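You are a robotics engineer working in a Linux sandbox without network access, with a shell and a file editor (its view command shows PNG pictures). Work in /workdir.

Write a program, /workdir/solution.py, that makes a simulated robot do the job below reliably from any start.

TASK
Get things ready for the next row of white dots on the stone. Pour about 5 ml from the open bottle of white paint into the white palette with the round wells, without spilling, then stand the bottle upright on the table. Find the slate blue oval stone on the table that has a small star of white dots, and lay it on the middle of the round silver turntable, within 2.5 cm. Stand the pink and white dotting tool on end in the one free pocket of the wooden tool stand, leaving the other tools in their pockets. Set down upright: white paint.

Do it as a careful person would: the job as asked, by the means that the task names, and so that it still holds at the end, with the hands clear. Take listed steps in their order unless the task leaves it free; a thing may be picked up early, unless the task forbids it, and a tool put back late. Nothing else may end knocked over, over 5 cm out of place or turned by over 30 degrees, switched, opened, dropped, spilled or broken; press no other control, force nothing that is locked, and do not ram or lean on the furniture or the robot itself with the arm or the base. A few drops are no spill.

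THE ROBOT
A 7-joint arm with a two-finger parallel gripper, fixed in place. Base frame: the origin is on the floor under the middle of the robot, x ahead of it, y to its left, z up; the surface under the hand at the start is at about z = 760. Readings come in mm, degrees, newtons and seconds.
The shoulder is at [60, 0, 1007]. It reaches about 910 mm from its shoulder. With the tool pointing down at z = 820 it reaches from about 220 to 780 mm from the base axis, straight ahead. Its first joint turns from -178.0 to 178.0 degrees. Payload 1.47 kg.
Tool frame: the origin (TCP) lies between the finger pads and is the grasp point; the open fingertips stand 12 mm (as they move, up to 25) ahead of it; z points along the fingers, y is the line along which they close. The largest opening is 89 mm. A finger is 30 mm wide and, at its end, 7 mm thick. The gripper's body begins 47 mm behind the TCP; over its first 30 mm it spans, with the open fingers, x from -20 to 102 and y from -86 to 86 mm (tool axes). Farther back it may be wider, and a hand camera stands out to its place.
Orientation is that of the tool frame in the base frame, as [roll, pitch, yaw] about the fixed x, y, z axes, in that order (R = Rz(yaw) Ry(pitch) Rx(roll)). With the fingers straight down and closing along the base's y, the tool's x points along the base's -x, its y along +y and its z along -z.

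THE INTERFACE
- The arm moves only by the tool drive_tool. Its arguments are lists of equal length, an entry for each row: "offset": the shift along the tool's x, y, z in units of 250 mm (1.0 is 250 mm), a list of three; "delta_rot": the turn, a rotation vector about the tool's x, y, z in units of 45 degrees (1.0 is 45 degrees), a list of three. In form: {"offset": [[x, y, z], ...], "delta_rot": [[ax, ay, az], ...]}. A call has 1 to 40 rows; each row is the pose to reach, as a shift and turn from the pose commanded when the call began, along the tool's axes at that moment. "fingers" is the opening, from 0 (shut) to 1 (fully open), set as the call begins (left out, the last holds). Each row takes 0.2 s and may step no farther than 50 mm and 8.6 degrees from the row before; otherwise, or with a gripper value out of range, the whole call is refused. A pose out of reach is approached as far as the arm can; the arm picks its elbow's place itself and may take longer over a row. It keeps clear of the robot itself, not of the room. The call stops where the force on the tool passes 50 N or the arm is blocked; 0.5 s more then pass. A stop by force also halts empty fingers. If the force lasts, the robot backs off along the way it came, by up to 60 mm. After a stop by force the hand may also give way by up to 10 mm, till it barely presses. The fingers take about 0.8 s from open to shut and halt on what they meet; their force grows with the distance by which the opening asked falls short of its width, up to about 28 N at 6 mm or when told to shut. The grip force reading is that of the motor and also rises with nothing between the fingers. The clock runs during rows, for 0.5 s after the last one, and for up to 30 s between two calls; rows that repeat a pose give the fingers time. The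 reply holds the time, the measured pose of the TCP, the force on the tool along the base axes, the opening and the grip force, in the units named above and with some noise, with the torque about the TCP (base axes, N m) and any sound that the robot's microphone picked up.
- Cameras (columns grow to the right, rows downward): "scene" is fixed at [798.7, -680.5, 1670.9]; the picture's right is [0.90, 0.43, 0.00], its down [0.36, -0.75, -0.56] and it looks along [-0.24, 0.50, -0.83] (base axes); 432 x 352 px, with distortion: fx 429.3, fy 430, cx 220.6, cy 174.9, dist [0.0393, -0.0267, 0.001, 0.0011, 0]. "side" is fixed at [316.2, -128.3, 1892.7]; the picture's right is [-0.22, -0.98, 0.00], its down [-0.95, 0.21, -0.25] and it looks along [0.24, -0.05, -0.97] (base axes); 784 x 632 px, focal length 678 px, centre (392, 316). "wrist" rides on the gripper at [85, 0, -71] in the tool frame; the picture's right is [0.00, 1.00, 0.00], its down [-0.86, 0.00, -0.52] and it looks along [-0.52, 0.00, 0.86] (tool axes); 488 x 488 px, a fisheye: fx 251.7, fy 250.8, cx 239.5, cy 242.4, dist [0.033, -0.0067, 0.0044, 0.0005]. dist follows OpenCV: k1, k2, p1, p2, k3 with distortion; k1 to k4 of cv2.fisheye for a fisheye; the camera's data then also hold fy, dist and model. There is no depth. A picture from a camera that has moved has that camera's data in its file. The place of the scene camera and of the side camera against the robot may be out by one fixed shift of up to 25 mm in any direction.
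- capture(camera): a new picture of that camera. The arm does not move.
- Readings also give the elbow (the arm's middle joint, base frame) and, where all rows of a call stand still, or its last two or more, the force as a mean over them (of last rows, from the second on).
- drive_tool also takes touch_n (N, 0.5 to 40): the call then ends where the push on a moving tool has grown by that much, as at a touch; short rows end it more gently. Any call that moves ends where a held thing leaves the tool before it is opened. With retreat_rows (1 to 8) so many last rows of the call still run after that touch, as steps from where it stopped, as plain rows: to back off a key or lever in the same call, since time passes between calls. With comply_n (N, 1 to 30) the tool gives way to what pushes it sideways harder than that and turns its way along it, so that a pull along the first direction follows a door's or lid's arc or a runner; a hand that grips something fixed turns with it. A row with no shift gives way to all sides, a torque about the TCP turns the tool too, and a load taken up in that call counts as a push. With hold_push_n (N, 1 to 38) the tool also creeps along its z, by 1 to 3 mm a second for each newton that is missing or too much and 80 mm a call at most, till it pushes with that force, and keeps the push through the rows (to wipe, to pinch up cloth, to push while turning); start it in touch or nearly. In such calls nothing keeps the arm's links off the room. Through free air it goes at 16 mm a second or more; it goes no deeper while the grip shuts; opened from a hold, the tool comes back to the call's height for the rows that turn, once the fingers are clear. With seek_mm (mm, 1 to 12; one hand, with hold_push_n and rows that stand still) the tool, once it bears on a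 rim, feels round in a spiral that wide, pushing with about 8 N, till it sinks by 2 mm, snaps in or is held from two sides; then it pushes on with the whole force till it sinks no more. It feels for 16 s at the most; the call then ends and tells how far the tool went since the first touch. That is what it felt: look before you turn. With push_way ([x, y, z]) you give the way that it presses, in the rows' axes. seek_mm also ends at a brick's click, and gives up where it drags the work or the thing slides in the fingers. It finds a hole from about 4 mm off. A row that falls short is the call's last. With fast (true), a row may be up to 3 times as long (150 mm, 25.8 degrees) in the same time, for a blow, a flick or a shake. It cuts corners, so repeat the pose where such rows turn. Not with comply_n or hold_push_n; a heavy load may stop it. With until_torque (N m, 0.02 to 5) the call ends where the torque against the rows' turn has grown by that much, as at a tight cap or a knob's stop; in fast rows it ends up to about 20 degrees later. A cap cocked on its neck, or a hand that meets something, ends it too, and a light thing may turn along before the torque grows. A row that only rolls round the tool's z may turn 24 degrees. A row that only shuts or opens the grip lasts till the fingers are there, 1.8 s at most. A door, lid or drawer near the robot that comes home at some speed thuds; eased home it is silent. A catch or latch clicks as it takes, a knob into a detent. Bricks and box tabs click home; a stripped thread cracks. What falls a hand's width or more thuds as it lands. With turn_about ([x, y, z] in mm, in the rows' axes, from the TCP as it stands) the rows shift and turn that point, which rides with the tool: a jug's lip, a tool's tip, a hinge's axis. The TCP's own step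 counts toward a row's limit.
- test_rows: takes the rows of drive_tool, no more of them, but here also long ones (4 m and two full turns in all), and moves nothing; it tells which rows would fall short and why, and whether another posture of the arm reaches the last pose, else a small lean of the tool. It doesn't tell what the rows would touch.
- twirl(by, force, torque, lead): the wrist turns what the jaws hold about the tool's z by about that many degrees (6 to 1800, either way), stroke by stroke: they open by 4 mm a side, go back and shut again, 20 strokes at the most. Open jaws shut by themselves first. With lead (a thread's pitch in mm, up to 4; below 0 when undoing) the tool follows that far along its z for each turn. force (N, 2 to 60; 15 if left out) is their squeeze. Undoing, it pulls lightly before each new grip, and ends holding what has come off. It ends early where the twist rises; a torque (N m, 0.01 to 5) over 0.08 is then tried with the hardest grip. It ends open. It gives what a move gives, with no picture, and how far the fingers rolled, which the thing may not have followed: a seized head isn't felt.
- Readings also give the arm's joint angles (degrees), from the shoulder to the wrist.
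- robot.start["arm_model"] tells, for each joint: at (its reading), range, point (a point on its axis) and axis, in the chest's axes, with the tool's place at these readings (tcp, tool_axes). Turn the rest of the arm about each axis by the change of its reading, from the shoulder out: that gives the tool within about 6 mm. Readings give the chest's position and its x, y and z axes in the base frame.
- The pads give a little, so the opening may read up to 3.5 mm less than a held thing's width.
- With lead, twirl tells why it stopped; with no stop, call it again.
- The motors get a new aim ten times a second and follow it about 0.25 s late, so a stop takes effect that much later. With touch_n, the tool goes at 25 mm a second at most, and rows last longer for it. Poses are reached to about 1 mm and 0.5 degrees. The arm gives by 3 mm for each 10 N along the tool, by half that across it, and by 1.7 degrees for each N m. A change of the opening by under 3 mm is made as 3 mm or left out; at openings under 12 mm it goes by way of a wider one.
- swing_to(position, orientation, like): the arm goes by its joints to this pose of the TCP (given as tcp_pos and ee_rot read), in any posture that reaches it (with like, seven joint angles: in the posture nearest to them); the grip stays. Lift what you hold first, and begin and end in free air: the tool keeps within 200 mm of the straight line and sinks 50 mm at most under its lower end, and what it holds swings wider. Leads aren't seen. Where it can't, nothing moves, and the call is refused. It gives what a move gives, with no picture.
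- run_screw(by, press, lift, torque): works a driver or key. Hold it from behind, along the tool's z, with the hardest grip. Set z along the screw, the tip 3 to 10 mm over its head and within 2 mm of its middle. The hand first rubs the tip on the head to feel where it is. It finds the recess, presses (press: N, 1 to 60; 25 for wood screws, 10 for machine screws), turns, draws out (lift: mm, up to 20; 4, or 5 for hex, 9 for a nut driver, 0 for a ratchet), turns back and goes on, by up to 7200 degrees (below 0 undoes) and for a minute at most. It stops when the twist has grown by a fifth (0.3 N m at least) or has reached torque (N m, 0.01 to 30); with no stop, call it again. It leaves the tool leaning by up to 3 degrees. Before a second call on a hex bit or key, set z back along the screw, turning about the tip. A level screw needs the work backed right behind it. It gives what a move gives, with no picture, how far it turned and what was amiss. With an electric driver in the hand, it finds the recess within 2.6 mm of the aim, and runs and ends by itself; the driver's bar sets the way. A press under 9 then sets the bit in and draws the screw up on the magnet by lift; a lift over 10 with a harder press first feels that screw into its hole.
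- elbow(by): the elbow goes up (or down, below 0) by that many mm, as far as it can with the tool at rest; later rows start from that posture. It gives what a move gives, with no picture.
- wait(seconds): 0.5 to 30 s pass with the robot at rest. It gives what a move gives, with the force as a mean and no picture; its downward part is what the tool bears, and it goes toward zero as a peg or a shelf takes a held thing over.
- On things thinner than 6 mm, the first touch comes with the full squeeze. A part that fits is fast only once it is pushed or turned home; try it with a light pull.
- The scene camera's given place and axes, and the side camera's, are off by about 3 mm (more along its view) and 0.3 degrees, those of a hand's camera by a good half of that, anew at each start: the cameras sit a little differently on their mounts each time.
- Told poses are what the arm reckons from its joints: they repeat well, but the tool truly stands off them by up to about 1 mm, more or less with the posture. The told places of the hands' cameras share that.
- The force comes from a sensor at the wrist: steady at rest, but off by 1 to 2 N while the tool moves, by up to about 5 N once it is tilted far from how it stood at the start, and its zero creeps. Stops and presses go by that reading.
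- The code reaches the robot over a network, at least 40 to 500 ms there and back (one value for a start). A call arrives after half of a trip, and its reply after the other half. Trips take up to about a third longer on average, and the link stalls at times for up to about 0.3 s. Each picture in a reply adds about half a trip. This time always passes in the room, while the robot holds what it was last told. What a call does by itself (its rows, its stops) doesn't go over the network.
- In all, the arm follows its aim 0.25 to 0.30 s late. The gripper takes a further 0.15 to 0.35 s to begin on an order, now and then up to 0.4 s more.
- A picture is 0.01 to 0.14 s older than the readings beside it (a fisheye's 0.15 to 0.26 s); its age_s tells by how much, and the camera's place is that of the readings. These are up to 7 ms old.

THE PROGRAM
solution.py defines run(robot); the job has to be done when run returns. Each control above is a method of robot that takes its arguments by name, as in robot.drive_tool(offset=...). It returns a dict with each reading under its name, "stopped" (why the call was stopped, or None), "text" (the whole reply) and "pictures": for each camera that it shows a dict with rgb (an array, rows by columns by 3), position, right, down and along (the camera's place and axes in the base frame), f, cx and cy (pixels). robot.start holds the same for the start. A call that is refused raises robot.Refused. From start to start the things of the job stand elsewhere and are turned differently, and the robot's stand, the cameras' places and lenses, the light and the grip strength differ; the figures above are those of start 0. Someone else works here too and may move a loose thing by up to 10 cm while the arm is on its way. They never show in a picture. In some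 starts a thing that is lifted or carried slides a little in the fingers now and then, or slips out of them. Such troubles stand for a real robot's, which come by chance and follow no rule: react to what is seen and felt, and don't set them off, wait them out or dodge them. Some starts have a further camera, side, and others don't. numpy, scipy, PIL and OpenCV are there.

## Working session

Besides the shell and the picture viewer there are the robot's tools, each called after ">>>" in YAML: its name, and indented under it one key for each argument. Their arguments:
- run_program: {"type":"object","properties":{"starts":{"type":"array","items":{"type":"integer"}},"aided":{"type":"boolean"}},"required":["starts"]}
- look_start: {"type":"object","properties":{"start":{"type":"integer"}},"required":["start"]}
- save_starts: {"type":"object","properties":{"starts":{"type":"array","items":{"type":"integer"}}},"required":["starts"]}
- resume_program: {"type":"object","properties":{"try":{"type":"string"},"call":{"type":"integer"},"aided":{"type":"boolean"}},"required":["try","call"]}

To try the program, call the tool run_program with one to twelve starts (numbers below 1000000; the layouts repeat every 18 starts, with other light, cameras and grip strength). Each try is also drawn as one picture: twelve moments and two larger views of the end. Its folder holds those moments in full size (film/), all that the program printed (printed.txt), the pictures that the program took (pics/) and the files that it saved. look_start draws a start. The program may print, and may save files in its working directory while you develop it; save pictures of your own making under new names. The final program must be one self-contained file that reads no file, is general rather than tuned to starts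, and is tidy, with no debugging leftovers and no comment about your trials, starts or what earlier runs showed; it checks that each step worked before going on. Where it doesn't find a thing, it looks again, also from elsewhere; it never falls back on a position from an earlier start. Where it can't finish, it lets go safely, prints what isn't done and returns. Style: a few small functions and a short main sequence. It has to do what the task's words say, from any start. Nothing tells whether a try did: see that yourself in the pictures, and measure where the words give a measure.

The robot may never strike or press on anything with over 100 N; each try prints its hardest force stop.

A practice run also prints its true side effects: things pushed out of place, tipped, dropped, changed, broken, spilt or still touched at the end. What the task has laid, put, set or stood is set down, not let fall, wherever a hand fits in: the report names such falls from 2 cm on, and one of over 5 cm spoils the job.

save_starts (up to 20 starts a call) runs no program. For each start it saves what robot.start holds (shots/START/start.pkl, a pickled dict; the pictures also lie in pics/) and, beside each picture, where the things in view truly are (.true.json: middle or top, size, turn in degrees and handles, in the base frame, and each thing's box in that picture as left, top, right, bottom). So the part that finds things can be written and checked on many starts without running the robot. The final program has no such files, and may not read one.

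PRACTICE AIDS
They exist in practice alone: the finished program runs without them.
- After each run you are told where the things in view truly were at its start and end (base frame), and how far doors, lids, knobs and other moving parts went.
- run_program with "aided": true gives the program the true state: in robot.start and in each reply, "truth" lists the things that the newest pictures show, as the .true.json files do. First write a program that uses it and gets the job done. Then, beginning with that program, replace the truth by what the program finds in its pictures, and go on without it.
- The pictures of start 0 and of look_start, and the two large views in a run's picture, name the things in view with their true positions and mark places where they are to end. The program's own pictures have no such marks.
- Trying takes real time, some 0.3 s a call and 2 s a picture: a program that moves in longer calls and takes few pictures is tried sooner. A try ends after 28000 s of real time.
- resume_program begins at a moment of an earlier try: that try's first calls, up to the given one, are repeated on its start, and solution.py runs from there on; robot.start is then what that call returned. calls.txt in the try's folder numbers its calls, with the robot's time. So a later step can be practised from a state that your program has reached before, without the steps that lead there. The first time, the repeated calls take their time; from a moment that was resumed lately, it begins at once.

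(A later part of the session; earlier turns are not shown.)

```bash
cd /workdir; cat src/10_head.py src/20_see.py
```

```text
"""Pour white paint, lay the stone on the turntable and stand the dotting tool in its pocket.

Lengths are in mm and angles in degrees, in the base frame unless said otherwise.
"""
from collections import namedtuple
from itertools import product

import cv2
import numpy as np
from scipy import ndimage, optimize
from scipy.spatial.transform import Rotation

TABLE = 760.0
SHOULDER = np.array([60.0, 0.0, 1007.0])
CAMERA = np.array([85.0, 0.0, -71.0])  # tool frame
UP = np.array([0.0, 0.0, 1.0])

BOTTLE_HEIGHT, BOTTLE_RADIUS, MOUTH_RADIUS = 100.0, 17.0, 6.3
PALETTE_TOP = TABLE + 12.5
WELLS = np.array([[x, y, 0.0] for x in (0.0, -41.5) for y in (0.0, 42.0, -42.0)])  # from the white well
STONE_MIDDLE = 10.0
TURNTABLE_TOP, TURNTABLE_RADIUS = TABLE + 33.0, 70.0
TOOL_AXIS, TOOL_HALF, PINK_MIDDLE = TABLE + 5.5, 68.0, 27.0
STAND_TOP, POCKET_DEPTH = TABLE + 52.0, 44.0
DOSE = 5.0  # ml
CARRY = 50.0  # how high the bottle is carried: just clear of the low things on the table
ROCK = 12.0  # the bottle is rolled this far and back at each step of the pour, lest the paint hang and then gush
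HOVER = 20.0  # how far over its place a held thing begins to feel its way down

Thing = namedtuple("Thing", "at yaw")


class Failed(Exception):
    """A step that could not be finished."""


class Beyond(Failed):
    """A failure that another try would not mend."""


# ---------------------------------------------------------------- geometry

def turn(axis, angle):
    return Rotation.from_euler(axis, angle, degrees=True).as_matrix()


def heading(yaw):
    """The level unit vector(s) at this yaw."""
    yaw = np.radians(yaw)
    return np.stack([np.cos(yaw), np.sin(yaw), 0 * yaw], -1)


def yaw_of(vector):
    return np.degrees(np.arctan2(vector[1], vector[0]))


def bearing(point):
    return yaw_of(point - SHOULDER)


def wrap(angle, period=360):
    return (angle + period / 2) % period - period / 2


def at_height(point, z):
    return np.array([point[0], point[1], z])


def apart(a, b):
    """The level distance between two points."""
    return np.hypot(a[0] - b[0], a[1] - b[1])


def hand(yaw, lean, roll=180):
    """Fingers leaning from straight down toward yaw; at roll 180 the camera leads, at 0 it trails."""
    return turn("z", yaw) @ turn("y", -lean) @ np.diag([-1.0, 1.0, -1.0]) @ turn("z", roll)


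HOLD = hand(0, 70)  # the hand on the upright bottle
MOUTH = HOLD.T @ (45 * UP) + (0, 0, 5)  # the held bottle's mouth in the tool frame


# ---------------------------------------------------------------- seeing

class View:
    """A picture of the wrist camera, with its colours balanced on the grey gripper body."""

    def __init__(self, picture, eye):
        rgb = np.asarray(picture["rgb"], np.float32)
        body = rgb[435:470, 190:290].mean((0, 1))
        self.rgb = rgb * (body.mean() / body)
        self.rgb[390:] = 0
        self.eye = eye
        self.axes = np.array([picture["right"], picture["down"], picture["along"]], float)
        self.focal = np.array([picture["f"], picture["fy"]])
        self.middle = np.array([picture["cx"], picture["cy"]])
        self.lens = list(picture["dist"])[::-1] + [1.0]

    def colours(self, points):
        """The colours seen at an array (rows, columns, 3) of places; black where out of sight."""
        local = (points - self.eye) @ self.axes.T
        radius = np.hypot(local[..., 0], local[..., 1]) + 1e-9
        angle = np.arctan2(radius, local[..., 2])
        scale = angle * np.polyval(self.lens, angle ** 2) / radius
        pixels = self.middle + self.focal * local[..., :2] * scale[..., None]
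        return cv2.remap(self.rgb, pixels.astype(np.float32), None, cv2.INTER_LINEAR)

    def plan(self, z, half, step=1.0, centre=None):
        """A square of places on a level plane, by default under the camera."""
        x, y = np.meshgrid(*[np.arange(-half, half + step / 2, step)] * 2)
        return at_height(self.eye if centre is None else centre, z) + np.dstack([x, y, 0 * x])


def blur(image, sigma):
    return cv2.GaussianBlur(image.astype(np.float32), (0, 0), sigma)


def light(rgb):
    return rgb.mean(-1)


def warmth(rgb):
    """About 0.22 for the table's wood, 0 for white and grey, below 0 for blue."""
    return (rgb[..., 0] - rgb[..., 2]) / (rgb[..., 0] + rgb[..., 2] + 8)


def pinkness(rgb):
    return (rgb[..., 0] + rgb[..., 2] - 2 * rgb[..., 1]) / (rgb.sum(-1) + 24)


def circle(centre, radii, count=36):
    """Places on level circles, a row for each radius."""
    return centre + np.multiply.outer(np.atleast_1d(radii), heading(np.arange(count) * 360 / count))


def blobs(mask, places, length, width):
    """The patches of the mask whose outline has a length and a width in these ranges."""
    step = places[0, 1, 0] - places[0, 0, 0]
    labels, _ = ndimage.label(ndimage.binary_fill_holes(mask))
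    for label, box in enumerate(ndimage.find_objects(labels), 1):
        points = places[box][labels[box] == label]
        if len(points) * step ** 2 > 0.6 * length[0] * width[0]:
            axes = np.linalg.eigh(np.cov(points[:, :2].T))[1]
            size = np.ptp(points[:, :2] @ axes, axis=0) + step
            if length[0] < size[1] < length[1] and width[0] < size[0] < width[1]:
                yield Thing(points.mean(0), yaw_of(axes[:, 1]))


def peaks(score, places, count):
    """The places of the highest local maxima."""
    tops = np.flatnonzero(score == ndimage.maximum_filter(score, 15))
    return places.reshape(-1, 3)[tops[np.argsort(-score.flat[tops])[:count]]]


def refine(quality, guess, spread):
    """The parameters near the guess that give the highest quality."""
    simplex = np.array(guess) + np.vstack([np.zeros(len(guess)), np.diag(spread)])
    options = {"initial_simplex": simplex, "xatol": 0.02, "fatol": 1.0}
    return optimize.minimize(lambda p: -quality(p), guess, method="Nelder-Mead", options=options).x


def find_mount(picture, tcp, pose):
    """The camera's true place in the tool frame, from the outline of the open fingers."""
    edges = [((14.3, 47.5, 11.3), (14.3, 51.5, 11.3), (0, 0, 1)),
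             ((14.3, 52.55, 9), (14.3, 52.55, -4), (0, 1, 0)),
             ((9, 44.4, 10.3), (-13, 44.4, 10.3), (0, -0.7, 0.7)),
             ((-14.1, 44.4, 7), (-14.1, 44.4, -13), (0, -1, 0))]
    sides = np.array([[[1, 1, 1]], [[1, -1, 1]]])
    outline = (np.vstack([np.linspace(a, b, 12) for a, b, _ in edges]) * sides).reshape(-1, 3)
    outward = (np.repeat([n for _, _, n in edges], 12, 0) * sides).reshape(-1, 3)
    view, mount = View(picture, tcp), CAMERA
    for width in (4.0, 1.2):
        bands = outline + np.multiply.outer(width * np.array([1, 0.5, -0.5, -1]), outward)

        def contrast(place):
            level = np.log(light(view.colours(tcp + (bands - place) @ pose.T)) + 20)
            return np.mean(level[:2] - level[2:])
        mount = refine(contrast, mount, [width / 2] * 3)
    return mount if np.linalg.norm(mount - CAMERA) < 8 else CAMERA


def find_bottle(view):
    """The open bottle's mouth: a dark hole in a white ring, on top of a white column."""
    places = view.plan(TABLE + BOTTLE_HEIGHT, 260)
    level = light(view.colours(places))
    hole = (blur(ndimage.grey_closing(level, 19), 2) + 10) / (blur(level, 2) + 10)
    for spot in peaks(hole, places, 25):
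        def contrast(xy):
            inner, outer = light(view.colours(circle(at_height(xy, spot[2]), MOUTH_RADIUS + np.array([-1.5, 1.5]))))
            return np.mean(outer - inner)
        mouth = at_height(refine(contrast, spot[:2], [1, 1]), spot[2])
        inside, ring = view.colours(circle(mouth, [2.5, MOUTH_RADIUS + 1.5]))
        column = np.vstack([view.colours(circle(mouth - drop * UP, 12.0)) for drop in (35, 55, 75)])
        white = (abs(warmth(column)) < 0.14) & (light(column) > 0.4 * np.median(light(ring)))
        darkness = (np.percentile(light(ring), 10) + 5) / (light(inside).mean() + 5)
        if darkness > (3 if apart(mouth, view.eye) < 50 else 1.9) and abs(warmth(ring.mean(0))) < 0.1 \
                and white.mean() > 0.7:
            yield Thing(mouth, 0.0)


def ring_edges(level, radius):
    """For each place, how well the edges around it follow a circle of this radius (in cells)."""
    dy, dx = np.gradient(blur(np.log(level + 10), 1.0))
    slope = (dx + 1j * dy) ** 2
    slope /= abs(slope) + 0.012 ** 2
    y, x = np.mgrid[-radius - 4:radius + 5, -radius - 4:radius + 5]
    kernel = np.exp(-(np.hypot(x, y) - radius) ** 2 / 2.5 + 2j * np.arctan2(y, x))
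    kernel /= abs(kernel).sum()
    return cv2.filter2D(slope.real, -1, kernel.real) + cv2.filter2D(slope.imag, -1, kernel.imag)


def find_palette(view):
    """The well that has held white paint; the blue-stained well lies beside it, at yaw + 90."""
    places = view.plan(PALETTE_TOP, 300)
    rgb = view.colours(places)
    level = light(rgb)
    rings = ring_edges(level, 17)
    stain = blur(ndimage.grey_closing(level, 21), 3) / (blur(level, 3) + 10) * (blur(warmth(rgb), 3) < -0.04)
    stain = ndimage.maximum_filter(stain, 13)

    def at_wells(image, pose):
        wells = pose[:2] + (WELLS @ turn("z", pose[2]).T - places[0, 0])[:, :2]
        return ndimage.map_coordinates(image, wells.T[::-1], order=1)

    def roundness(pose):
        return at_wells(rings, pose).mean()

    guesses = [np.append((spot - heading(yaw + 90) * WELLS[1, 1])[:2], yaw)
               for spot in peaks(rings * (stain > 1.15), places, 6) for yaw in range(0, 360, 4)]
    for guess in sorted(guesses, key=roundness, reverse=True)[:8]:
        pose = refine(roundness, guess, [2, 2, 3])
        stains = at_wells(stain, pose)
        if roundness(pose) > 0.45 and at_wells(rings, pose).min() > 0.2 and stains[1] >= max(*stains, 1.15):
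            yield Thing(at_height(pose, PALETTE_TOP), pose[2])
            return


def find_stone(view, ground=TABLE):
    """The slate blue oval with a white star on its back."""
    places = view.plan(ground + STONE_MIDDLE, 330)
    rgb = blur(view.colours(places), 1.2)
    for stone in blobs((warmth(rgb) < -0.075) & (abs(pinkness(rgb)) < 0.045), places, (70, 100), (42, 66)):
        star = light(view.colours(circle(stone.at + 8 * UP, np.arange(1.0, 11.0))))
        back = light(view.colours(circle(stone.at + 6 * UP, 19.0)))
        if np.percentile(star, 92) > 1.3 * np.median(back):
            yield stone


def find_turntable(view):
    """The grey disc of the turntable's size, with no black switch on it as on a lamp's foot."""
    places = view.plan(TURNTABLE_TOP, 330, 2.0)
    rgb = blur(view.colours(places), 0.8)
    grey = ndimage.binary_opening((warmth(rgb) < 0.05) & (light(rgb) > 45), iterations=4)
    for disc in blobs(grey, places, (130, 155), (130, 150)):
        face = view.colours(circle(disc.at, np.arange(5.0, 60.0, 4.0)))
        black = (light(face) < 0.33 * np.median(light(face))) & (warmth(face) > -0.05)
        if black.mean() < 0.01:
            yield Thing(disc.at, 0.0)


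def find_tool(view):
    """The middle of the lying dotting tool; the yaw points to its pink end."""
    places = view.plan(TOOL_AXIS, 330, 0.75)
    for grip in blobs(pinkness(blur(view.colours(places), 1)) > 0.17, places, (24, 39), (6, 15)):
        def shaft(yaw):
            """How clearly a white rod runs this way from the pink grip."""
            along = grip.at + 2 * UP + np.multiply.outer(np.arange(46.0, 74.0, 2.0), heading(yaw))
            strip = view.colours(along[:, None] + np.multiply.outer(np.arange(-9.0, 10.0), heading(yaw + 90)))
            profile = np.median(light(strip), axis=0)
            return profile[7:12].mean() - max(profile[2:5].mean(), profile[14:17].mean())
        white = max((grip.yaw + flip + skew for flip in (0, 180) for skew in np.arange(-6, 6.1, 0.5)), key=shaft)
        if shaft(white) > 8:
            yield Thing(grip.at + PINK_MIDDLE * heading(white), white + 180)


def find_pocket(view):
    """The empty pocket: a dark brown square in the pale top of the stand."""
    places = view.plan(STAND_TOP, 330, 0.6)
    level = blur(light(view.colours(places)), 0.8)
    for hole in blobs(level < 0.6 * ndimage.grey_closing(level, 35), places, (10.5, 20), (10.5, 20)):
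        inside = view.colours(circle(hole.at, [1.0, 2.5, 4.0]))
        around = view.colours(circle(hole.at, 12.0))
        wood = (warmth(around) > 0.04) & (warmth(around) < 0.3) & (light(around) > 2.5 * light(inside).mean())
        if warmth(inside).min() > 0.1 and abs(pinkness(inside.mean((0, 1)))) < 0.07 and wood.mean() > 0.8:
            yield hole


def fit_mouth(view, guess, frame, *spans):
    """The middle of the mouth's thin white ring and how clearly it shows, sought in spans along the bottle's axes."""
    rings = circle(0, [6.4, 7.9, 9.4])

    def contrast(shift):
        places = guess + (np.append(shift, 0)[:3] + rings) @ frame.T
        inner, ring, outer = np.log(light(view.colours(places)) + 10)
        return np.mean(np.tanh((ring - inner) / 0.2) + np.tanh((ring - outer) / 0.1)) / 2
    shifts = product(*[np.arange(low, high + 0.1, 1.5) for low, high in spans])
    shift = max((refine(contrast, s, [0.7] * len(s)) for s in sorted(shifts, key=contrast)[-3:]), key=contrast)
    return guess + frame @ np.append(shift, 0)[:3], contrast(shift)


def bottle_near(view, bottle):
    """The standing bottle, seen from close by."""
    mouth, clearness = fit_mouth(view, bottle.at, np.eye(3), (-12, 12), (-12, 12))
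    if clearness > 0.25:
        yield Thing(mouth, 0.0)


def bottle_stands(view, bottle):
    """Whether a round white shoulder stands out from the ground at the bottle's old place."""
    for middle in view.plan(bottle.at[2] - 25, 12, 3, bottle.at).reshape(-1, 3):
        shoulder, beside = view.colours(circle(middle, BOTTLE_RADIUS + np.array([-4, 4])))
        differs = (warmth(beside) > warmth(shoulder) + 0.08) | (abs(light(beside) / (light(shoulder) + 1) - 1) > 0.15)
        if np.mean(abs(warmth(shoulder)) < 0.12) > 0.9 and differs.mean() > 0.8:
            return True
    return False


def paint_patch(view, well):
    """The light round patch in the well: its radius, how clearly it shows and whether it is heaped up."""
    far, radii = heading(yaw_of(well - view.eye)), np.arange(5, 22, 0.25)
    rings = circle(view.plan(well[2], 5.25, 0.75, well - 1.5 * far).reshape(-1, 1, 1, 3), radii)
    level = np.log(light(view.colours(rings.reshape(-1, 36, 3))) + 10).reshape(rings.shape[:3])
    edges = np.tanh((level[:, 1:-10] - level[:, 7:-4]) / 0.1).mean(2)
    middle, first = np.unravel_index(edges.argmax(), edges.shape)
    radius, across = radii[first + 4], level[middle, first:first + 12]
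    shadow = np.median((across[0] - across[4:10].min(0))[circle(0, 1.0)[0] @ far < -0.25])
    lumps = np.median(abs(np.diff(across[6:].mean(0), 2)))
    log('gauge', radius, edges.max(), shadow, lumps)
    return radius, edges.max(), edges.max() > 0.6 and shadow + 2 * lumps > (0.23 if radius > 15 else 0.3)


def gauge(view, well, before):
    """The ml of paint in the well, given the reading before; a heap covers less than as much paint lying flat."""
    radius, clearness, heaped = paint_patch(view, well)
    scale = ([7, 12, 13.7, 14.2, 17], [0.3, 2.6, 3.6, 4.2, 7]) if heaped else ([12, 15.5, 16.2, 19], [0, 3, 4.5, 6.5])
    amount = np.interp(radius, *scale)
    if before > 2 and (clearness < 0.38 or amount < before - 1.1):  # in a full well the patch blends with the rim
        return DOSE
    if clearness < 0.38:
        raise Failed("the well is not under the bottle's lip")
    return amount


def pink_at(view, point):
    """Whether the tool's pink grip shows at this point."""
    return np.mean(pinkness(view.colours(circle(point, np.arange(1.0, 7.0)))) > 0.15) > 0.25
```

```bash
cd /workdir; cat src/30_move.py src/40_jobs.py
```

```text
# ---------------------------------------------------------------- moving

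def between(start, end, step=35.0):
    """Evenly spaced poses after start up to end, step mm or a fifth as many degrees apart."""
    spin = Rotation.from_matrix(start[1].T @ end[1]).as_rotvec(degrees=True)
    count = int(max(np.linalg.norm(end[0] - start[0]), 5 * np.linalg.norm(spin)) / step) + 1
    return [(start[0] + t * (end[0] - start[0]), start[1] @ Rotation.from_rotvec(t * spin, degrees=True).as_matrix())
            for t in np.arange(1, count + 1) / count]


def raised(pose, by):
    return pose[0] + by * UP, pose[1]


def fingertip(opening):
    """How far the fingertips stand ahead of the TCP at this opening."""
    return np.sqrt(55 ** 2 - (opening / 2 - 8.9) ** 2) - 30


def lookout(yaw, reach=400, z=1100, lean=20):
    return at_height(SHOULDER + reach * heading(yaw), z), hand(yaw, lean)


def above(point, z=1020):
    """The pose that brings the camera straight over a point."""
    pose = hand(bearing(point), 25)
    return at_height(point, z) - pose @ CAMERA, pose


def aloft(pose, reach=540, z=1020):
    """The pose drawn up and in toward the base, by default to where the arm may swing freely."""
    near = SHOULDER + heading(bearing(pose[0])) * min(apart(pose[0], SHOULDER), reach)
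    return at_height(near, max(pose[0][2], z)), pose[1]


class Joints:
    """The arm's kinematics, to try a route before driving it."""

    def __init__(self, start):
        model, chest = start["arm_model"], np.array(start["chest position"])
        self.zero, self.limits = np.array(model["at"]), np.array(model["range"]).T
        self.points, self.axes = np.array(model["point"]) + chest, np.array(model["axis"])
        self.tool = np.array(model["tcp"]) + chest, Rotation.from_matrix(np.array(model["tool_axes"]).T).as_matrix()

    def forward(self, angles):
        """The tool's pose, and a point on each joint's axis with that axis."""
        turns = Rotation.from_rotvec(self.axes * (angles - self.zero)[:, None], degrees=True).as_matrix()
        shift, frame, points, axes = np.zeros(3), np.eye(3), [], []
        for point, axis, joint in zip(self.points, self.axes, turns):
            points.append(frame @ point + shift)
            axes.append(frame @ axis)
            shift, frame = shift + frame @ (point - joint @ point), frame @ joint
        return (frame @ self.tool[0] + shift, frame @ self.tool[1]), np.array(points), np.array(axes)

    def toward(self, angles, pose, rounds):
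        """The angles that the arm takes for this pose from these, and by how much it misses."""
        for _ in range(rounds):
            (tcp, frame), points, axes = self.forward(angles)
            miss = np.append((pose[0] - tcp) / 300, Rotation.from_matrix(pose[1] @ frame.T).as_rotvec())
            slopes = np.vstack([np.cross(axes, tcp - points).T / 300, axes.T])
            step = np.degrees(slopes.T @ np.linalg.solve(slopes @ slopes.T + 1e-3 * np.eye(6), miss))
            angles = np.clip(angles + step / max(1, abs(step).max() / 20), *self.limits)
        return angles, 300 * np.linalg.norm(miss)

    def room(self, angles, route):
        """The least room, roughly in degrees, that the joints and the wrist keep along a route."""
        least = 20
        for end in route:
            for pose in between(self.forward(angles)[0], end):
                before, (angles, miss) = angles, self.toward(angles, pose, 3)
                least = min(least, (angles - self.limits[0]).min(), (self.limits[1] - angles).min(),
                            angles[3] - 33, 40 - abs(angles - before).max(), 30 - 5 * miss,
                            (self.forward(angles)[1][5, 2] - TABLE - 70) / 2)
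                if least < 0:
                    return least
        return least

    def postures(self, pose):
        """Joint angles for a pose, with the elbow up or out to a side and the wrist bent either way."""
        for swivel in (0, 30, -30, 60, -60):
            for twist, roll in ((0, 0), (110, -140), (-110, 140)):
                seed = np.array([bearing(pose[0]) - swivel, 15, swivel, 110, twist, 60, roll])
                angles, miss = self.toward(seed, pose, 25)
                if miss < 1 and angles[5] > 15:
                    yield angles


class Arm:
    """The robot with its last readings."""

    def __init__(self, robot):
        self.robot, self.joints = robot, Joints(robot.start)
        self.way_back = None  # the poses over and at the place that the held thing came from
        self.note(robot.start)
        self.home()
        self.mount = find_mount(self.picture(), *self.pose)

    def note(self, reply):
        frame = Rotation.from_euler("xyz", reply["ee_rot"], degrees=True).as_matrix()
        self.pose = np.array(reply["tcp_pos"], float), frame
        self.angles, self.opening = np.array(reply["joint angles"], float), reply["opening"]

    def call(self, control, **arguments):
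        """Runs one of the robot's controls; gives why it was stopped."""
        try:
            reply = control(**arguments)
        except self.robot.Refused as why:
            raise Failed(f"a move was refused: {why}") from why
        self.note(reply)
        if self.way_back and (self.opening < 2.5 or "left the tool" in (reply["stopped"] or "")):
            self.way_back = None
            raise Failed("the fingers have lost their hold")
        return reply["stopped"]

    def picture(self):
        return self.robot.capture(camera="wrist")["pictures"]["wrist"]

    def look(self):
        return View(self.picture(), self.pose[0] + self.pose[1] @ self.mount)

    def drive(self, rows, base=None, **options):
        """Runs through poses, reckoned from base or the measured pose; gives why it was stopped."""
        for first in range(0, len(rows), 40):
            (tcp, frame), part = base or self.pose, rows[first:first + 40]
            offset = [(frame.T @ (p - tcp) / 250).tolist() for p, _ in part]
            spin = [(Rotation.from_matrix(frame.T @ r).as_rotvec(degrees=True) / 45).tolist() for _, r in part]
            stopped, base = self.call(self.robot.drive_tool, offset=offset, delta_rot=spin, **options), part[-1]
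            if stopped:
                return stopped
        return None

    def move(self, *route, step=35.0, **options):
        """Goes along a route through free air and settles at its end."""
        rows = [self.pose]
        for end in route:
            rows += between(rows[-1], end, step)
        stopped = self.drive(rows[1:] + rows[-1:] * 2, **options)
        if stopped or np.linalg.norm(self.pose[0] - route[-1][0]) > 8:
            raise Failed(f"the arm fell short ({stopped})")

    def feel(self, pose, force, step=3.0):
        """Creeps toward a pose; gives whether a touch ended that."""
        return bool(self.drive(between(self.pose, pose, step), touch_n=force))

    def take(self, width, lift):
        """Shuts the fingers on a thing that is about this wide and lifts it."""
        self.drive([self.pose] * 2, fingers=0.0)
        log('gripped', self.opening)
        if not max(width - 7, 2.5) < self.opening < width + 6:
            self.release()
            raise Failed("the fingers hold nothing of the right width")
        self.way_back = [raised(self.pose, lift), self.pose]
        self.move(self.way_back[0], step=15)

    def release(self, by=12.0):
        self.way_back = None
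        self.drive([self.pose] * 3, fingers=min(1.0, (self.opening + by) / 89))

    def swing(self, pose, angles):
        if np.linalg.norm(aloft(self.pose)[0] - self.pose[0]) > 30:
            self.move(aloft(self.pose, 620, 940), aloft(self.pose), step=25)
        orientation = Rotation.from_matrix(pose[1]).as_euler("xyz", degrees=True)
        if self.call(self.robot.swing_to, position=pose[0].tolist(), orientation=orientation.tolist(),
                     like=angles.tolist()):
            raise Failed("the arm was stopped in a swing")

    def home(self):
        """Brings the open hand high over the table, with the elbow up."""
        self.swing(lookout(10), self.joints.toward(np.array([10, -30, 0, 130, 0, 60, 0]), lookout(10), 20)[0])
        self.drive([self.pose] * 2, fingers=1.0)

    def choose(self, routes):
        """The first route that the joints allow, with the arm brought into a posture for it."""
        for need in (12, 3):
            for route in routes:
                if self.joints.room(self.angles, route) > need:
                    return route
                options = [(self.joints.room(q, route), q) for q in self.joints.postures(aloft(route[0]))]
                room, angles = max(options, key=lambda option: option[0], default=(0, None))
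                if room > need:
                    self.swing(aloft(route[0]), angles)
                    return route
        raise Failed("it is out of the arm's reach")

    def reaches(self, route):
        return self.joints.room(self.angles, route) > 4


# ---------------------------------------------------------------- routes

def pouring(well, tilt, mouth=MOUTH, rise=0.0, roll=0.0):
    """The pose with the lip just past the well's middle, as paint curls back; foot and fingers clear the palette."""
    yaw = bearing(well) + 80
    bottle = turn("z", yaw) @ turn("y", tilt)
    pose = bottle @ turn("z", -roll - np.interp(apart(well, SHOULDER), [750, 850], [30, 50])) @ HOLD
    cos, sin = np.cos(np.radians(tilt)), np.sin(np.radians(tilt))
    lip = well + 4 * heading(yaw) + (rise + max(100 * cos + 10 * sin + 15, 38 * cos + 25 * sin + 7)) * UP
    return lip - bottle @ (7, 0, 0) - pose @ mouth, pose


def short_of(well):
    """Where the camera sees the whole palette past the half tilted bottle."""
    tcp, pose = pouring(well, 50, rise=50)
    return tcp - 100 * heading(bearing(well) + 70), pose


def bottle_routes(mouth, well):
    """Routes from high over the bottle by its grasp to the pour, the likeliest first."""
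    routes = []
    likely = np.interp(apart(mouth, SHOULDER), [300, 600], [90, 45])
    for skew in sorted(range(30, 121, 15), key=lambda s: abs(s - likely))[:4]:
        yaw = bearing(mouth) + skew
        pose = turn("z", yaw) @ HOLD
        grasp = mouth - pose @ MOUTH, pose
        routes.append([(grasp[0] + 200 * UP - 60 * heading(yaw), pose), raised(grasp, 90), grasp, raised(grasp, CARRY),
                       short_of(well), pouring(well, 60, rise=30), pouring(well, 80, roll=ROCK), pouring(well, 100)])
    return routes


def pinch(point, yaw, lean, opening, ground=TABLE):
    """The pose with the fingers' lowest corner on the ground, and their pads on both sides of a point just above."""
    pose = hand(yaw, lean)
    corner = point - heading(yaw) * np.interp(lean, [0, 8, 30], [15, 12, 5])
    return at_height(corner, ground) - pose @ (-15, 0, fingertip(opening)), pose


def stone_routes(stone, turntable, ground=TABLE):
    """Routes from over the stone by its grasp to the turntable; far stones are taken with more lean."""
    routes = []
    yaw = bearing(stone.at) + wrap(stone.yaw - bearing(stone.at), 180)
    likely = np.interp(apart(stone.at, SHOULDER), [520, 680], [10, 32])
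    for lean in (likely, likely + 10):
        grasp = pinch(stone.at, yaw, lean, 53, ground)
        laid = pinch(turntable, bearing(turntable), lean, 53, TURNTABLE_TOP)
        routes.append([raised(grasp, 90), grasp, raised(laid, HOVER), laid, raised(laid, 90)])
    return routes


def tool_route(tool, lean):
    """From where the camera sees the whole tool down to a grasp by its white shaft, with the pink end trailing."""
    yaw = tool.yaw + 180
    grasp = pinch(tool.at + 15 * heading(yaw), yaw, lean, 8)
    return [(grasp[0] + 70 * UP - 70 * heading(yaw), grasp[1]), raised(grasp, 25), grasp]


def pocket_routes(pocket, lean, tip):
    """Routes that bring the tool's tip (given in the tool frame) over the pocket and in, the hand held level."""
    routes = []
    sides = (1, -1) if bearing(pocket) < -14 else (-1, 1)
    for yaw in [bearing(pocket) + side * skew for side in sides for skew in (25, 17)]:
        pose = hand(yaw, lean + 89)
        over = pocket + HOVER * UP - pose @ tip, pose
        routes.append([(over[0] + 22 * UP - 90 * heading(yaw), pose), over, raised(over, -HOVER - POCKET_DEPTH)])
    return routes
```

```bash
cd /workdir; cat src/50_steps.py src/90_main.py; cat dev/tail.py
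```

```text
# ---------------------------------------------------------------- shared steps

def nearest(things, point, within):
    things = [thing for thing in things if apart(thing.at, point) < within]
    return min(things, key=lambda thing: apart(thing.at, point), default=None)


def sight(arm, finder, name, outlooks):
    """Looks out from one place after another till the finder sees its thing."""
    for pose in outlooks:
        arm.move(pose)
        for thing in finder(arm.look()):
            return thing
    raise Failed(f"the {name} was not found")


def survey(*yaws):
    """Outlooks over the table: first at these bearings, then nearer and farther all round."""
    return [lookout(yaw, 400 if yaw < 40 else 310, 1100, 20 if yaw < 40 else 8) for yaw in yaws] \
        + [lookout(yaw, 520, 1020, 25) for yaw in (55, 30, 5, -20, -40)] \
        + [lookout(yaw, 260, 1060, 0) for yaw in (-25, 15, 55)]


def locate(arm, finder, name, *yaws):
    """Sights a thing, then measures it from straight above."""
    thing = sight(arm, finder, name, survey(*yaws))
    arm.move(above(thing.at))
    return confirm(arm, finder, thing, name)


def confirm(arm, finder, thing, name):
    """The thing as a new picture shows it, moved or not."""
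    thing = nearest(finder(arm.look()), thing.at, 150)
    log(name, thing)
    if thing is None:
        raise Failed(f"the {name} is no longer where it was seen")
    return thing


def approach(arm, finder, thing, name, route_to, look_from=0):
    """Goes to a route's look-out point till the thing is seen to stay put; gives it and the route."""
    for _ in range(4):
        route = route_to(thing)
        arm.move(*route[:look_from + 1])
        before, thing = thing, confirm(arm, finder, thing, name)
        if apart(thing.at, before.at) < 6 and abs(wrap(thing.yaw - before.yaw, 180)) < 8:
            shift = thing.at - before.at
            return thing, [(tcp + shift, frame) for tcp, frame in route]
    raise Failed(f"the {name} does not stay in its place")


def pick(arm, grasp, width, opening, lift):
    """Feels for the ground beside a lying thing and takes it with the fingertips just off the ground."""
    advance = (fingertip(width) - fingertip(opening)) * -grasp[1][2, 2]
    arm.move(raised(grasp, 28), fingers=opening / 89)
    if arm.feel(raised(grasp, 6), 4, step=5):
        raise Failed("the fingers met something on their way down")
    if not arm.feel(raised(grasp, -advance - 5), 2.5, step=1.0):
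        raise Failed("the fingers found no ground")
    log('ground', arm.pose[0] - grasp[0] + advance * UP)
    arm.move((at_height(grasp[0], arm.pose[0][2] + advance + 0.5), grasp[1]))
    arm.take(width, lift)


def set_down(arm, pose):
    """Lowers what is held till it touches, near this pose, and lets go."""
    if not arm.feel(raised(pose, -15), 2.5, step=1.5):
        raise Failed("the held thing found nothing to rest on")
    log('set down', arm.pose[0] - pose[0])
    arm.release()


def put_back(arm):
    """Sets the held thing down where it was taken from."""
    over, place = arm.choose([arm.way_back])
    arm.move(over, step=25)
    set_down(arm, place)
    arm.move(over, step=20)


# ---------------------------------------------------------------- the paint

def take_bottle(arm, well):
    """Finds the bottle and lifts it; gives it as it stood."""
    seen = sight(arm, find_bottle, "bottle", survey(45, 15, 65))
    bottle, route = approach(arm, lambda view: bottle_near(view, seen), seen, "bottle",
                             lambda thing: arm.choose(bottle_routes(thing.at, well)), look_from=1)
    arm.move(raised(route[2], 70), fingers=0.72)
    if arm.feel(route[2], 4, step=5):
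        raise Failed("the fingers met something beside the bottle")
    arm.take(2 * BOTTLE_RADIUS, CARRY)
    return bottle


def held_mouth(arm, view, before):
    """The mouth's place in the tool frame, seen anew where it shows; a bottle that has slid far is not poured."""
    tcp, pose = arm.pose
    guess, frame = tcp + pose @ before, pose @ HOLD.T
    near, clearness = fit_mouth(view, guess, frame, (-3, 3), (0, 0))
    far, far_clearness = fit_mouth(view, guess, frame, (-12, 12), (0, 0), (-36, 6))
    jumped = far_clearness > max(0.78, clearness + 0.05) and np.linalg.norm(far - guess) > 6
    seen = far if jumped else near if clearness > 0.45 else guess
    mouth = pose.T @ (seen - tcp)
    log('mouth', HOLD @ (mouth - MOUTH), clearness, far_clearness)
    if np.linalg.norm(mouth - MOUTH) > 11 or arm.opening < 2 * BOTTLE_RADIUS - 4:
        raise Failed("the bottle has slid in the fingers")
    return mouth


def trickle(arm, well, mouth, tilt, poured):
    """Tilts the bottle on in small steps till the well holds enough or fills fast; gives the tilt and the ml."""
    aim, now = pouring(well, tilt, mouth), mouth
    arm.move(aim, step=15)
    while tilt < 106:
        view = arm.look()
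        before, poured = poured, gauge(view, well, poured)
        log('tilt', tilt, 'poured', poured)
        if poured + 0.6 + max(0, poured - before - 0.8) > DOSE:  # with what is still on its way
            return tilt, poured
        if poured < 2:
            now = held_mouth(arm, view, now)
        tilt += np.interp(tilt, [78, 82], [1.0, 0.4])
        target = well - at_height(aim[1] @ (now - mouth), 0)
        rows = [pouring(target, tilt, mouth, roll=ROCK * part) for part in (0.5, 1, 1, 0.5, 0, 0, 0)]
        if arm.drive(rows, aim):
            raise Failed("the pour was stopped")
        aim = rows[-1]
    raise Beyond("no more paint comes out of the bottle")


def dose(arm, well, mouth):
    """Pours, tilts the bottle back for a look at the well, and pours on while it holds too little."""
    tilt, poured, rest = 78.0, 0.0, pouring(well, 70, mouth)
    try:
        for _ in range(6):
            tilt, poured = trickle(arm, well, mouth, tilt - 2, poured)
            arm.move(rest)
            poured = max(poured, gauge(arm.look(), well, poured))
            log('tilt', 70., 'poured', poured)
            if poured > DOSE - 1:
                return
        raise Beyond("too little paint is in the well")
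    finally:
        if arm.way_back:
            arm.move(rest, pouring(well, 55, mouth, 50), step=25)


def pour_paint(arm):
    well = locate(arm, find_palette, "palette", 10, 35, -15)
    bottle = take_bottle(arm, well.at)
    mouth = held_mouth(arm, arm.look(), MOUTH)
    well, _ = approach(arm, find_palette, well, "palette", lambda thing: [short_of(thing.at)])
    arm.move(pouring(well.at, 55, mouth, 40), step=25)
    dose(arm, well.at, held_mouth(arm, arm.look(), mouth))
    try:
        put_back(arm)
        arm.move(raised(arm.pose, 90 - CARRY))
        if not bottle_stands(arm.look(), bottle):
            raise Failed("the bottle does not stand upright")
    except Failed as why:
        raise Beyond(f"the paint is poured, but {why}") from why


# ---------------------------------------------------------------- the stone

def lay_stone(arm):
    turntable = locate(arm, find_turntable, "turntable", -20, -45, 5)
    stone = locate(arm, find_stone, "stone", 10, 35, -15)
    ground = TURNTABLE_TOP if apart(stone.at, turntable.at) < TURNTABLE_RADIUS else TABLE
    stone, route = approach(arm, lambda view: find_stone(view, ground), stone, "stone",
                            lambda thing: arm.choose(stone_routes(thing, turntable.at, ground)))
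    pick(arm, route[1], 53, 68, TURNTABLE_TOP + HOVER - ground)
    arm.move(route[2], step=25)
    set_down(arm, route[3])
    arm.move(route[4], above(turntable.at))
    view = arm.look()
    turntable = nearest(find_turntable(view), turntable.at, 150) or turntable
    log(turntable, list(find_stone(view, TURNTABLE_TOP)))
    if nearest(find_stone(view, TURNTABLE_TOP), turntable.at, 15) is None:
        raise Failed("the stone is not on the middle of the turntable")


# ---------------------------------------------------------------- the dotting tool

def locate_pocket(arm, yaw):
    """Sights the free pocket, then measures it from close in front."""
    outlooks = [lookout(yaw + skew, 700, 930, 40) for skew in (-6, -20, 8, 22, -34)]
    pocket = sight(arm, find_pocket, "free pocket", outlooks)
    arm.move(lookout(bearing(pocket.at), apart(pocket.at, SHOULDER) - 95, 925, 40))
    return confirm(arm, find_pocket, pocket, "free pocket")


def take_tool(arm, tool):
    """Lifts the tool by its white shaft; gives the hand's lean and the pink end's tip in the tool frame."""
    arm.move(above(tool.at))
    tool = confirm(arm, find_tool, tool, "tool")
    lean = next((lean for lean in (0, 4, 25) if arm.reaches(tool_route(tool, lean))), 0)
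    tool, route = approach(arm, find_tool, tool, "tool", lambda thing: arm.choose([tool_route(thing, lean)]))
    pick(arm, route[2], 8, 19, 30)
    if lean > 4:  # this hold cannot turn it upright, so it is to be laid down nearer
        arm.way_back = [aloft(pose, reach=680, z=TABLE) for pose in arm.way_back]
        raise Failed("the tool lay too far out")
    tcp, pose = arm.way_back[1]
    return lean, pose.T @ (tool.at + TOOL_HALF * heading(tool.yaw) - tcp)


def insert(arm, over):
    """Lowers the tool to the pocket's floor; stopped by the rim, it tries round about, closer the deeper it got."""
    aims, deepest, pose = [over[0]], -np.inf, over[1]
    while aims:
        aim = aims.pop(0)
        arm.move((aim, pose), step=15)
        if not arm.feel(raised((aim, pose), -HOVER - POCKET_DEPTH - 12), 2.5, step=1.5):
            raise Failed("the tool found no floor in the pocket")
        depth = aim[2] - HOVER - arm.pose[0][2]
        log('probe', (aim - over[0])[:2], depth)
        arm.look()  # dev
        if depth > 0.75 * POCKET_DEPTH:
            return
        arm.move((aim, pose), step=15)
        if depth > deepest + 5:
            deepest, ways = depth, yaw_of(pose[:, 2]) + np.array([180, 60, 300, 0, 120, 240])
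            aims = list(aim + np.interp(depth, [8, 14, 20, 24], [8, 3.5, 3.5, 1.8]) * heading(ways))
    raise Failed("the tool does not find the pocket")


def stand_tool(arm):
    tool = sight(arm, find_tool, "tool", survey(-5, 20, -30))
    pocket = locate_pocket(arm, bearing(tool.at))
    lean, tip = take_tool(arm, tool)
    arm.look()  # dev
    near, over, _ = arm.choose(pocket_routes(pocket.at, lean, tip))
    arm.move(near, over, step=20)
    arm.look()  # dev
    try:
        insert(arm, over)
        arm.release(9)
        arm.move((arm.pose[0] - 60 * arm.pose[1][:, 2], arm.pose[1]), step=15)
        if not pink_at(arm.look(), pocket.at + 5 * UP):
            raise Failed("the tool does not stand in the pocket")
    finally:
        arm.move(aloft(arm.pose, np.inf, over[0][2]), near, step=20)


# ---------------------------------------------------------------- the job

def clear(arm):
    """Ends with the hand empty and out of the way."""
    try:
        if arm.way_back:
            put_back(arm)
    except Failed:
        if arm.way_back:
            raise
    arm.home()


def attempt(arm, step, what):
    """Tries a step up to four times, each time from a fresh look at the table."""
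    trouble = None
    for _ in range(4):
        try:
            step(arm)
            trouble = None
        except Failed as why:
            log('FAILED', why)
            trouble = why
        clear(arm)
        if trouble is None or isinstance(trouble, Beyond):
            break
    if trouble:
        print(f"Not done: {what} ({trouble}).")


def run(robot):
    try:
        arm = Arm(robot)
        for step in STEPS:
            attempt(arm, step, step.__name__)
    except Failed as why:
        print(f"Stopped with the rest of the job not done: {why}.")



# dev hooks
import pickle, time
np.set_printoptions(precision=2, suppress=True, linewidth=250)
_T0 = time.time(); _S = {'n': 0, 'clock': 0}
def log(*a):
    with open('log.txt', 'a') as f:
        print('%5.1f' % _S['clock'], *[('%.2f' % x if isinstance(x, (float, np.floating)) else (x.at, round(float(x.yaw), 1)) if isinstance(x, Thing) else x) for x in a], file=f)
_note = Arm.note
def note(self, r):
    _note(self, r); s = r.get('stopped'); _S['clock'] = r['clock']
    if s: log('STOP', s[:70], r['wrist_force'], r['opening'])
Arm.note = note
def look(self):
    pic = self.picture(); _S['n'] += 1
    pickle.dump((pic, self.pose, self.mount), open('look%03d.pkl' % _S['n'], 'wb')); log('look', _S['n'], self.angles.round(), self.opening)
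    return View(pic, self.pose[0] + self.pose[1] @ self.mount)
Arm.look = look
```

View /workdir/v/m.png

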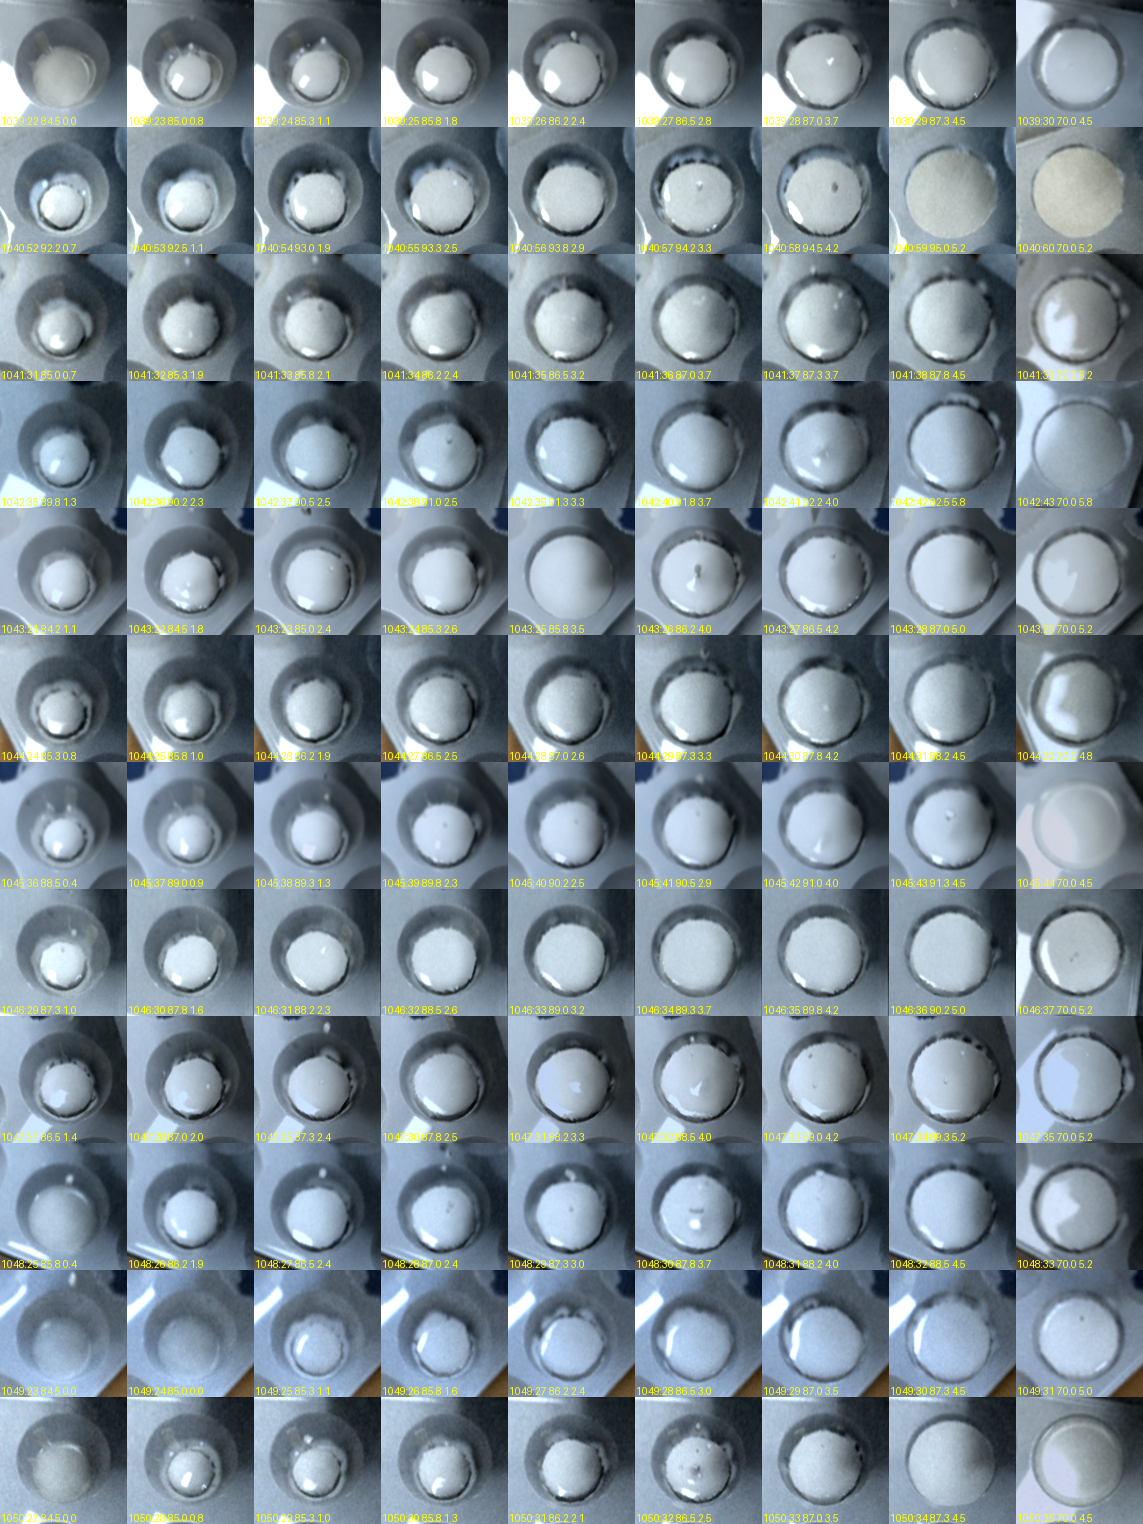

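```bash
cd /workdir; ls runs | tail -14; cat runs/045_start1040/log.txt | grep -v -E "gauge|look" | head -50; cat runs/045_start1050/log.txt | grep -v -E "gauge|look" | head -30; cat dev/pours.py
```

```text
044_start1023
044_start1025
045_start1039
045_start1040
045_start1041
045_start1042
045_start1043
045_start1044
045_start1045
045_start1046
045_start1047
045_start1048
045_start1049
045_start1050
 11.6 palette (array([597.14, 301.76, 772.5 ]), 331.3)
 32.8 bottle (array([360.12, 501.85, 860.  ]), 0.0)
 40.8 gripped 34.00
 42.9 mouth [  0.09   0.22 -22.19] 0.15 0.99
 42.9 FAILED the bottle has slid in the fingers
 50.4 STOP stopped in row 21: the force on the tool changed by as much as was ask [1.2, -0.3, 1.4] 34.00
 50.4 set down [-0.2 -0.1 22.3]
 67.6 palette (array([597.1 , 301.88, 772.5 ]), 331.3)
 88.6 bottle (array([360.46, 502.3 , 860.  ]), 0.0)
 96.8 gripped 34.00
 98.9 mouth [ 0.68  0.29 -0.  ] 1.00 1.00
103.6 palette (array([596.5 , 300.75, 772.5 ]), 331.4)
106.7 mouth [ 0.67 -0.14 -0.  ] 0.76 0.79
110.2 tilt 76.00 poured 0.00
110.2 mouth [ 0.67 -0.14 -0.  ] 0.30 0.53
113.5 tilt 77.00 poured 0.00
113.5 mouth [ 0.67 -0.14 -0.  ] 0.30 0.55
116.9 tilt 78.00 poured 0.00
116.9 mouth [ 0.67 -0.14 -0.  ] 0.28 0.54
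120.2 tilt 79.00 poured 0.00
120.2 mouth [ 0.67 -0.14 -0.  ] 0.27 0.53
123.4 tilt 79.85 poured 0.00
123.4 mouth [ 0.67 -0.14 -0.  ] 0.28 0.54
126.8 tilt 80.57 poured 0.00
126.8 mouth [ 0.67 -0.14 -0.  ] 0.24 0.52
130.1 tilt 81.19 poured 0.00
130.1 mouth [ 0.67 -0.14 -0.  ] 0.24 0.51
133.4 tilt 81.71 poured 0.00
133.4 mouth [ 0.67 -0.14 -0.  ] 0.22 0.54
136.7 tilt 82.15 poured 0.00
136.7 mouth [ 0.67 -0.14 -0.  ] 0.22 0.54
140.1 tilt 82.55 poured 0.00
140.1 mouth [ 0.67 -0.14 -0.  ] 0.22 0.53
143.4 tilt 82.95 poured 0.00
143.4 mouth [ 0.67 -0.14 -0.  ] 0.27 0.54
146.7 tilt 83.35 poured 0.00
146.7 mouth [ 0.67 -0.14 -0.  ] 0.24 0.58
150.0 tilt 83.75 poured 0.64
150.0 mouth [ 0.67 -0.14 -0.  ] 0.26 0.59
153.2 tilt 84.15 poured 0.00
153.2 mouth [ 0.67 -0.14 -0.  ] 0.25 0.60
156.5 tilt 84.55 poured 0.00
156.5 mouth [ 0.67 -0.14 -0.  ] 0.24 0.59
159.9 tilt 84.95 poured 0.64
159.9 mouth [ 0.67 -0.14 -0.  ] 0.25 0.60
163.3 tilt 85.35 poured 0.64
163.3 mouth [ 0.67 -0.14 -0.  ] 0.24 0.58
166.6 tilt 85.75 poured 0.64
166.6 mouth [ 0.67 -0.14 -0.  ] 0.25 0.58
169.9 tilt 86.15 poured 0.64
 12.3 palette (array([760.17, 183.51, 772.5 ]), 291.0)
 28.7 bottle (array([238.55,  83.9 , 860.  ]), 0.0)
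 37.8 gripped 34.00
 39.9 mouth [  1.06  -1.25 -11.66] 0.19 0.86
 39.9 FAILED the bottle has slid in the fingers
 49.0 STOP stopped in row 27: the force on the tool changed by as much as was ask [0.0, 0.2, 0.7] 34.00
 49.0 set down [-0.3 -0.5 13.1]
 68.4 palette (array([760.24, 183.13, 772.5 ]), 290.9)
 85.7 bottle (array([238.52,  84.52, 860.  ]), 0.0)
 94.2 gripped 34.00
 96.5 mouth [-0.38 -1.06  0.  ] 0.81 0.83
102.0 palette (array([759.98, 183.05, 772.5 ]), 290.8)
105.5 mouth [-0.42 -0.61  0.  ] 0.97 0.97
109.6 tilt 76.00 poured 0.00
109.6 mouth [-0.55 -0.91  0.  ] 0.89 0.89
113.1 tilt 77.00 poured 0.00
113.1 mouth [-0.74 -0.92  0.  ] 0.89 0.89
116.8 tilt 78.00 poured 0.00
116.8 mouth [-0.68 -0.91  0.  ] 0.90 0.90
120.2 tilt 79.00 poured 0.00
120.2 mouth [-0.77 -0.79  0.  ] 0.90 0.90
123.6 tilt 79.85 poured 0.00
123.6 mouth [-0.85 -0.95  0.  ] 0.90 0.90
127.2 tilt 80.57 poured 0.00
127.2 mouth [-0.68 -0.89  0.  ] 0.88 0.88
130.7 tilt 81.19 poured 0.00
130.7 mouth [-0.82 -0.87  0.  ] 0.87 0.88
134.4 tilt 81.71 poured 0.00
134.4 mouth [-0.69 -0.94  0.  ] 0.83 0.83
137.8 tilt 82.15 poured 0.00
# pours.py N RUNGLOB... : last N dose looks of each run, rectified
import sys,glob,re; sys.path.insert(0,'dev')
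from wv import *
def info(d):
    L=open(d+'/log.txt').read().splitlines(); look=0; ks=[]; well=None; rims=[]; t=[]
    for l in L:
        w=l.split()
        if w[1]=='look': look=int(w[2])
        elif w[1]=='palette' and 'array' in l: well=np.array([float(x) for x in re.findall(r'-?\d+\.\d*',l[6:])[:3]]); 
        elif w[1]=='rim': rims.append([float(x) for x in re.findall(r'-?\d+\.\d*',l[6:])[:3]])
        elif w[1]=='tilt': ks.append(look); t.append((float(w[0]),float(w[2]),float(w[4]))); W=well
    return (ks,t,W+(np.median(rims[-9:],0) if rims else 0)) if ks else None
def rect(v,c,half=24,step=0.32):
    far=yaw_of(c-v.eye); x,y=np.meshgrid(*[np.arange(-half,half,step)]*2)
    return v.colours(c+np.dstack([-y,-x,0*x])@turn('z',far).T)
if __name__=='__main__':
    n=int(sys.argv[1]); rows=[]
    for g in sys.argv[2:]:
      for d in sorted(glob.glob('runs/'+g+'*')):
        I=info(d)
        if not I: continue
        ks,t,c=I; row=[]
        for k,tt in list(zip(ks,t))[-n:]:
            v,pose,pic=load(d[5:],k); im=rect(v,c,24,0.38)
            lo,hi=np.percentile(im,[0.5,90]); im=Image.fromarray(np.clip((im-lo*.8)/(hi*1.15-lo*.8)*255,0,255).astype('u1'))
            ImageDraw.Draw(im).text((1,115),f'{d[14:]}:{k} {tt[1]:.1f} {tt[2]:.1f}',fill=(255,255,0)); row.append(im)
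        rows.append(row)
    w,h=rows[0][0].size; M=Image.new('RGB',(w*n,h*len(rows)))
    for j,row in enumerate(rows):
        for k,i in enumerate(row): M.paste(i,(w*k,h*j))
    M.save('v/m.png')
```

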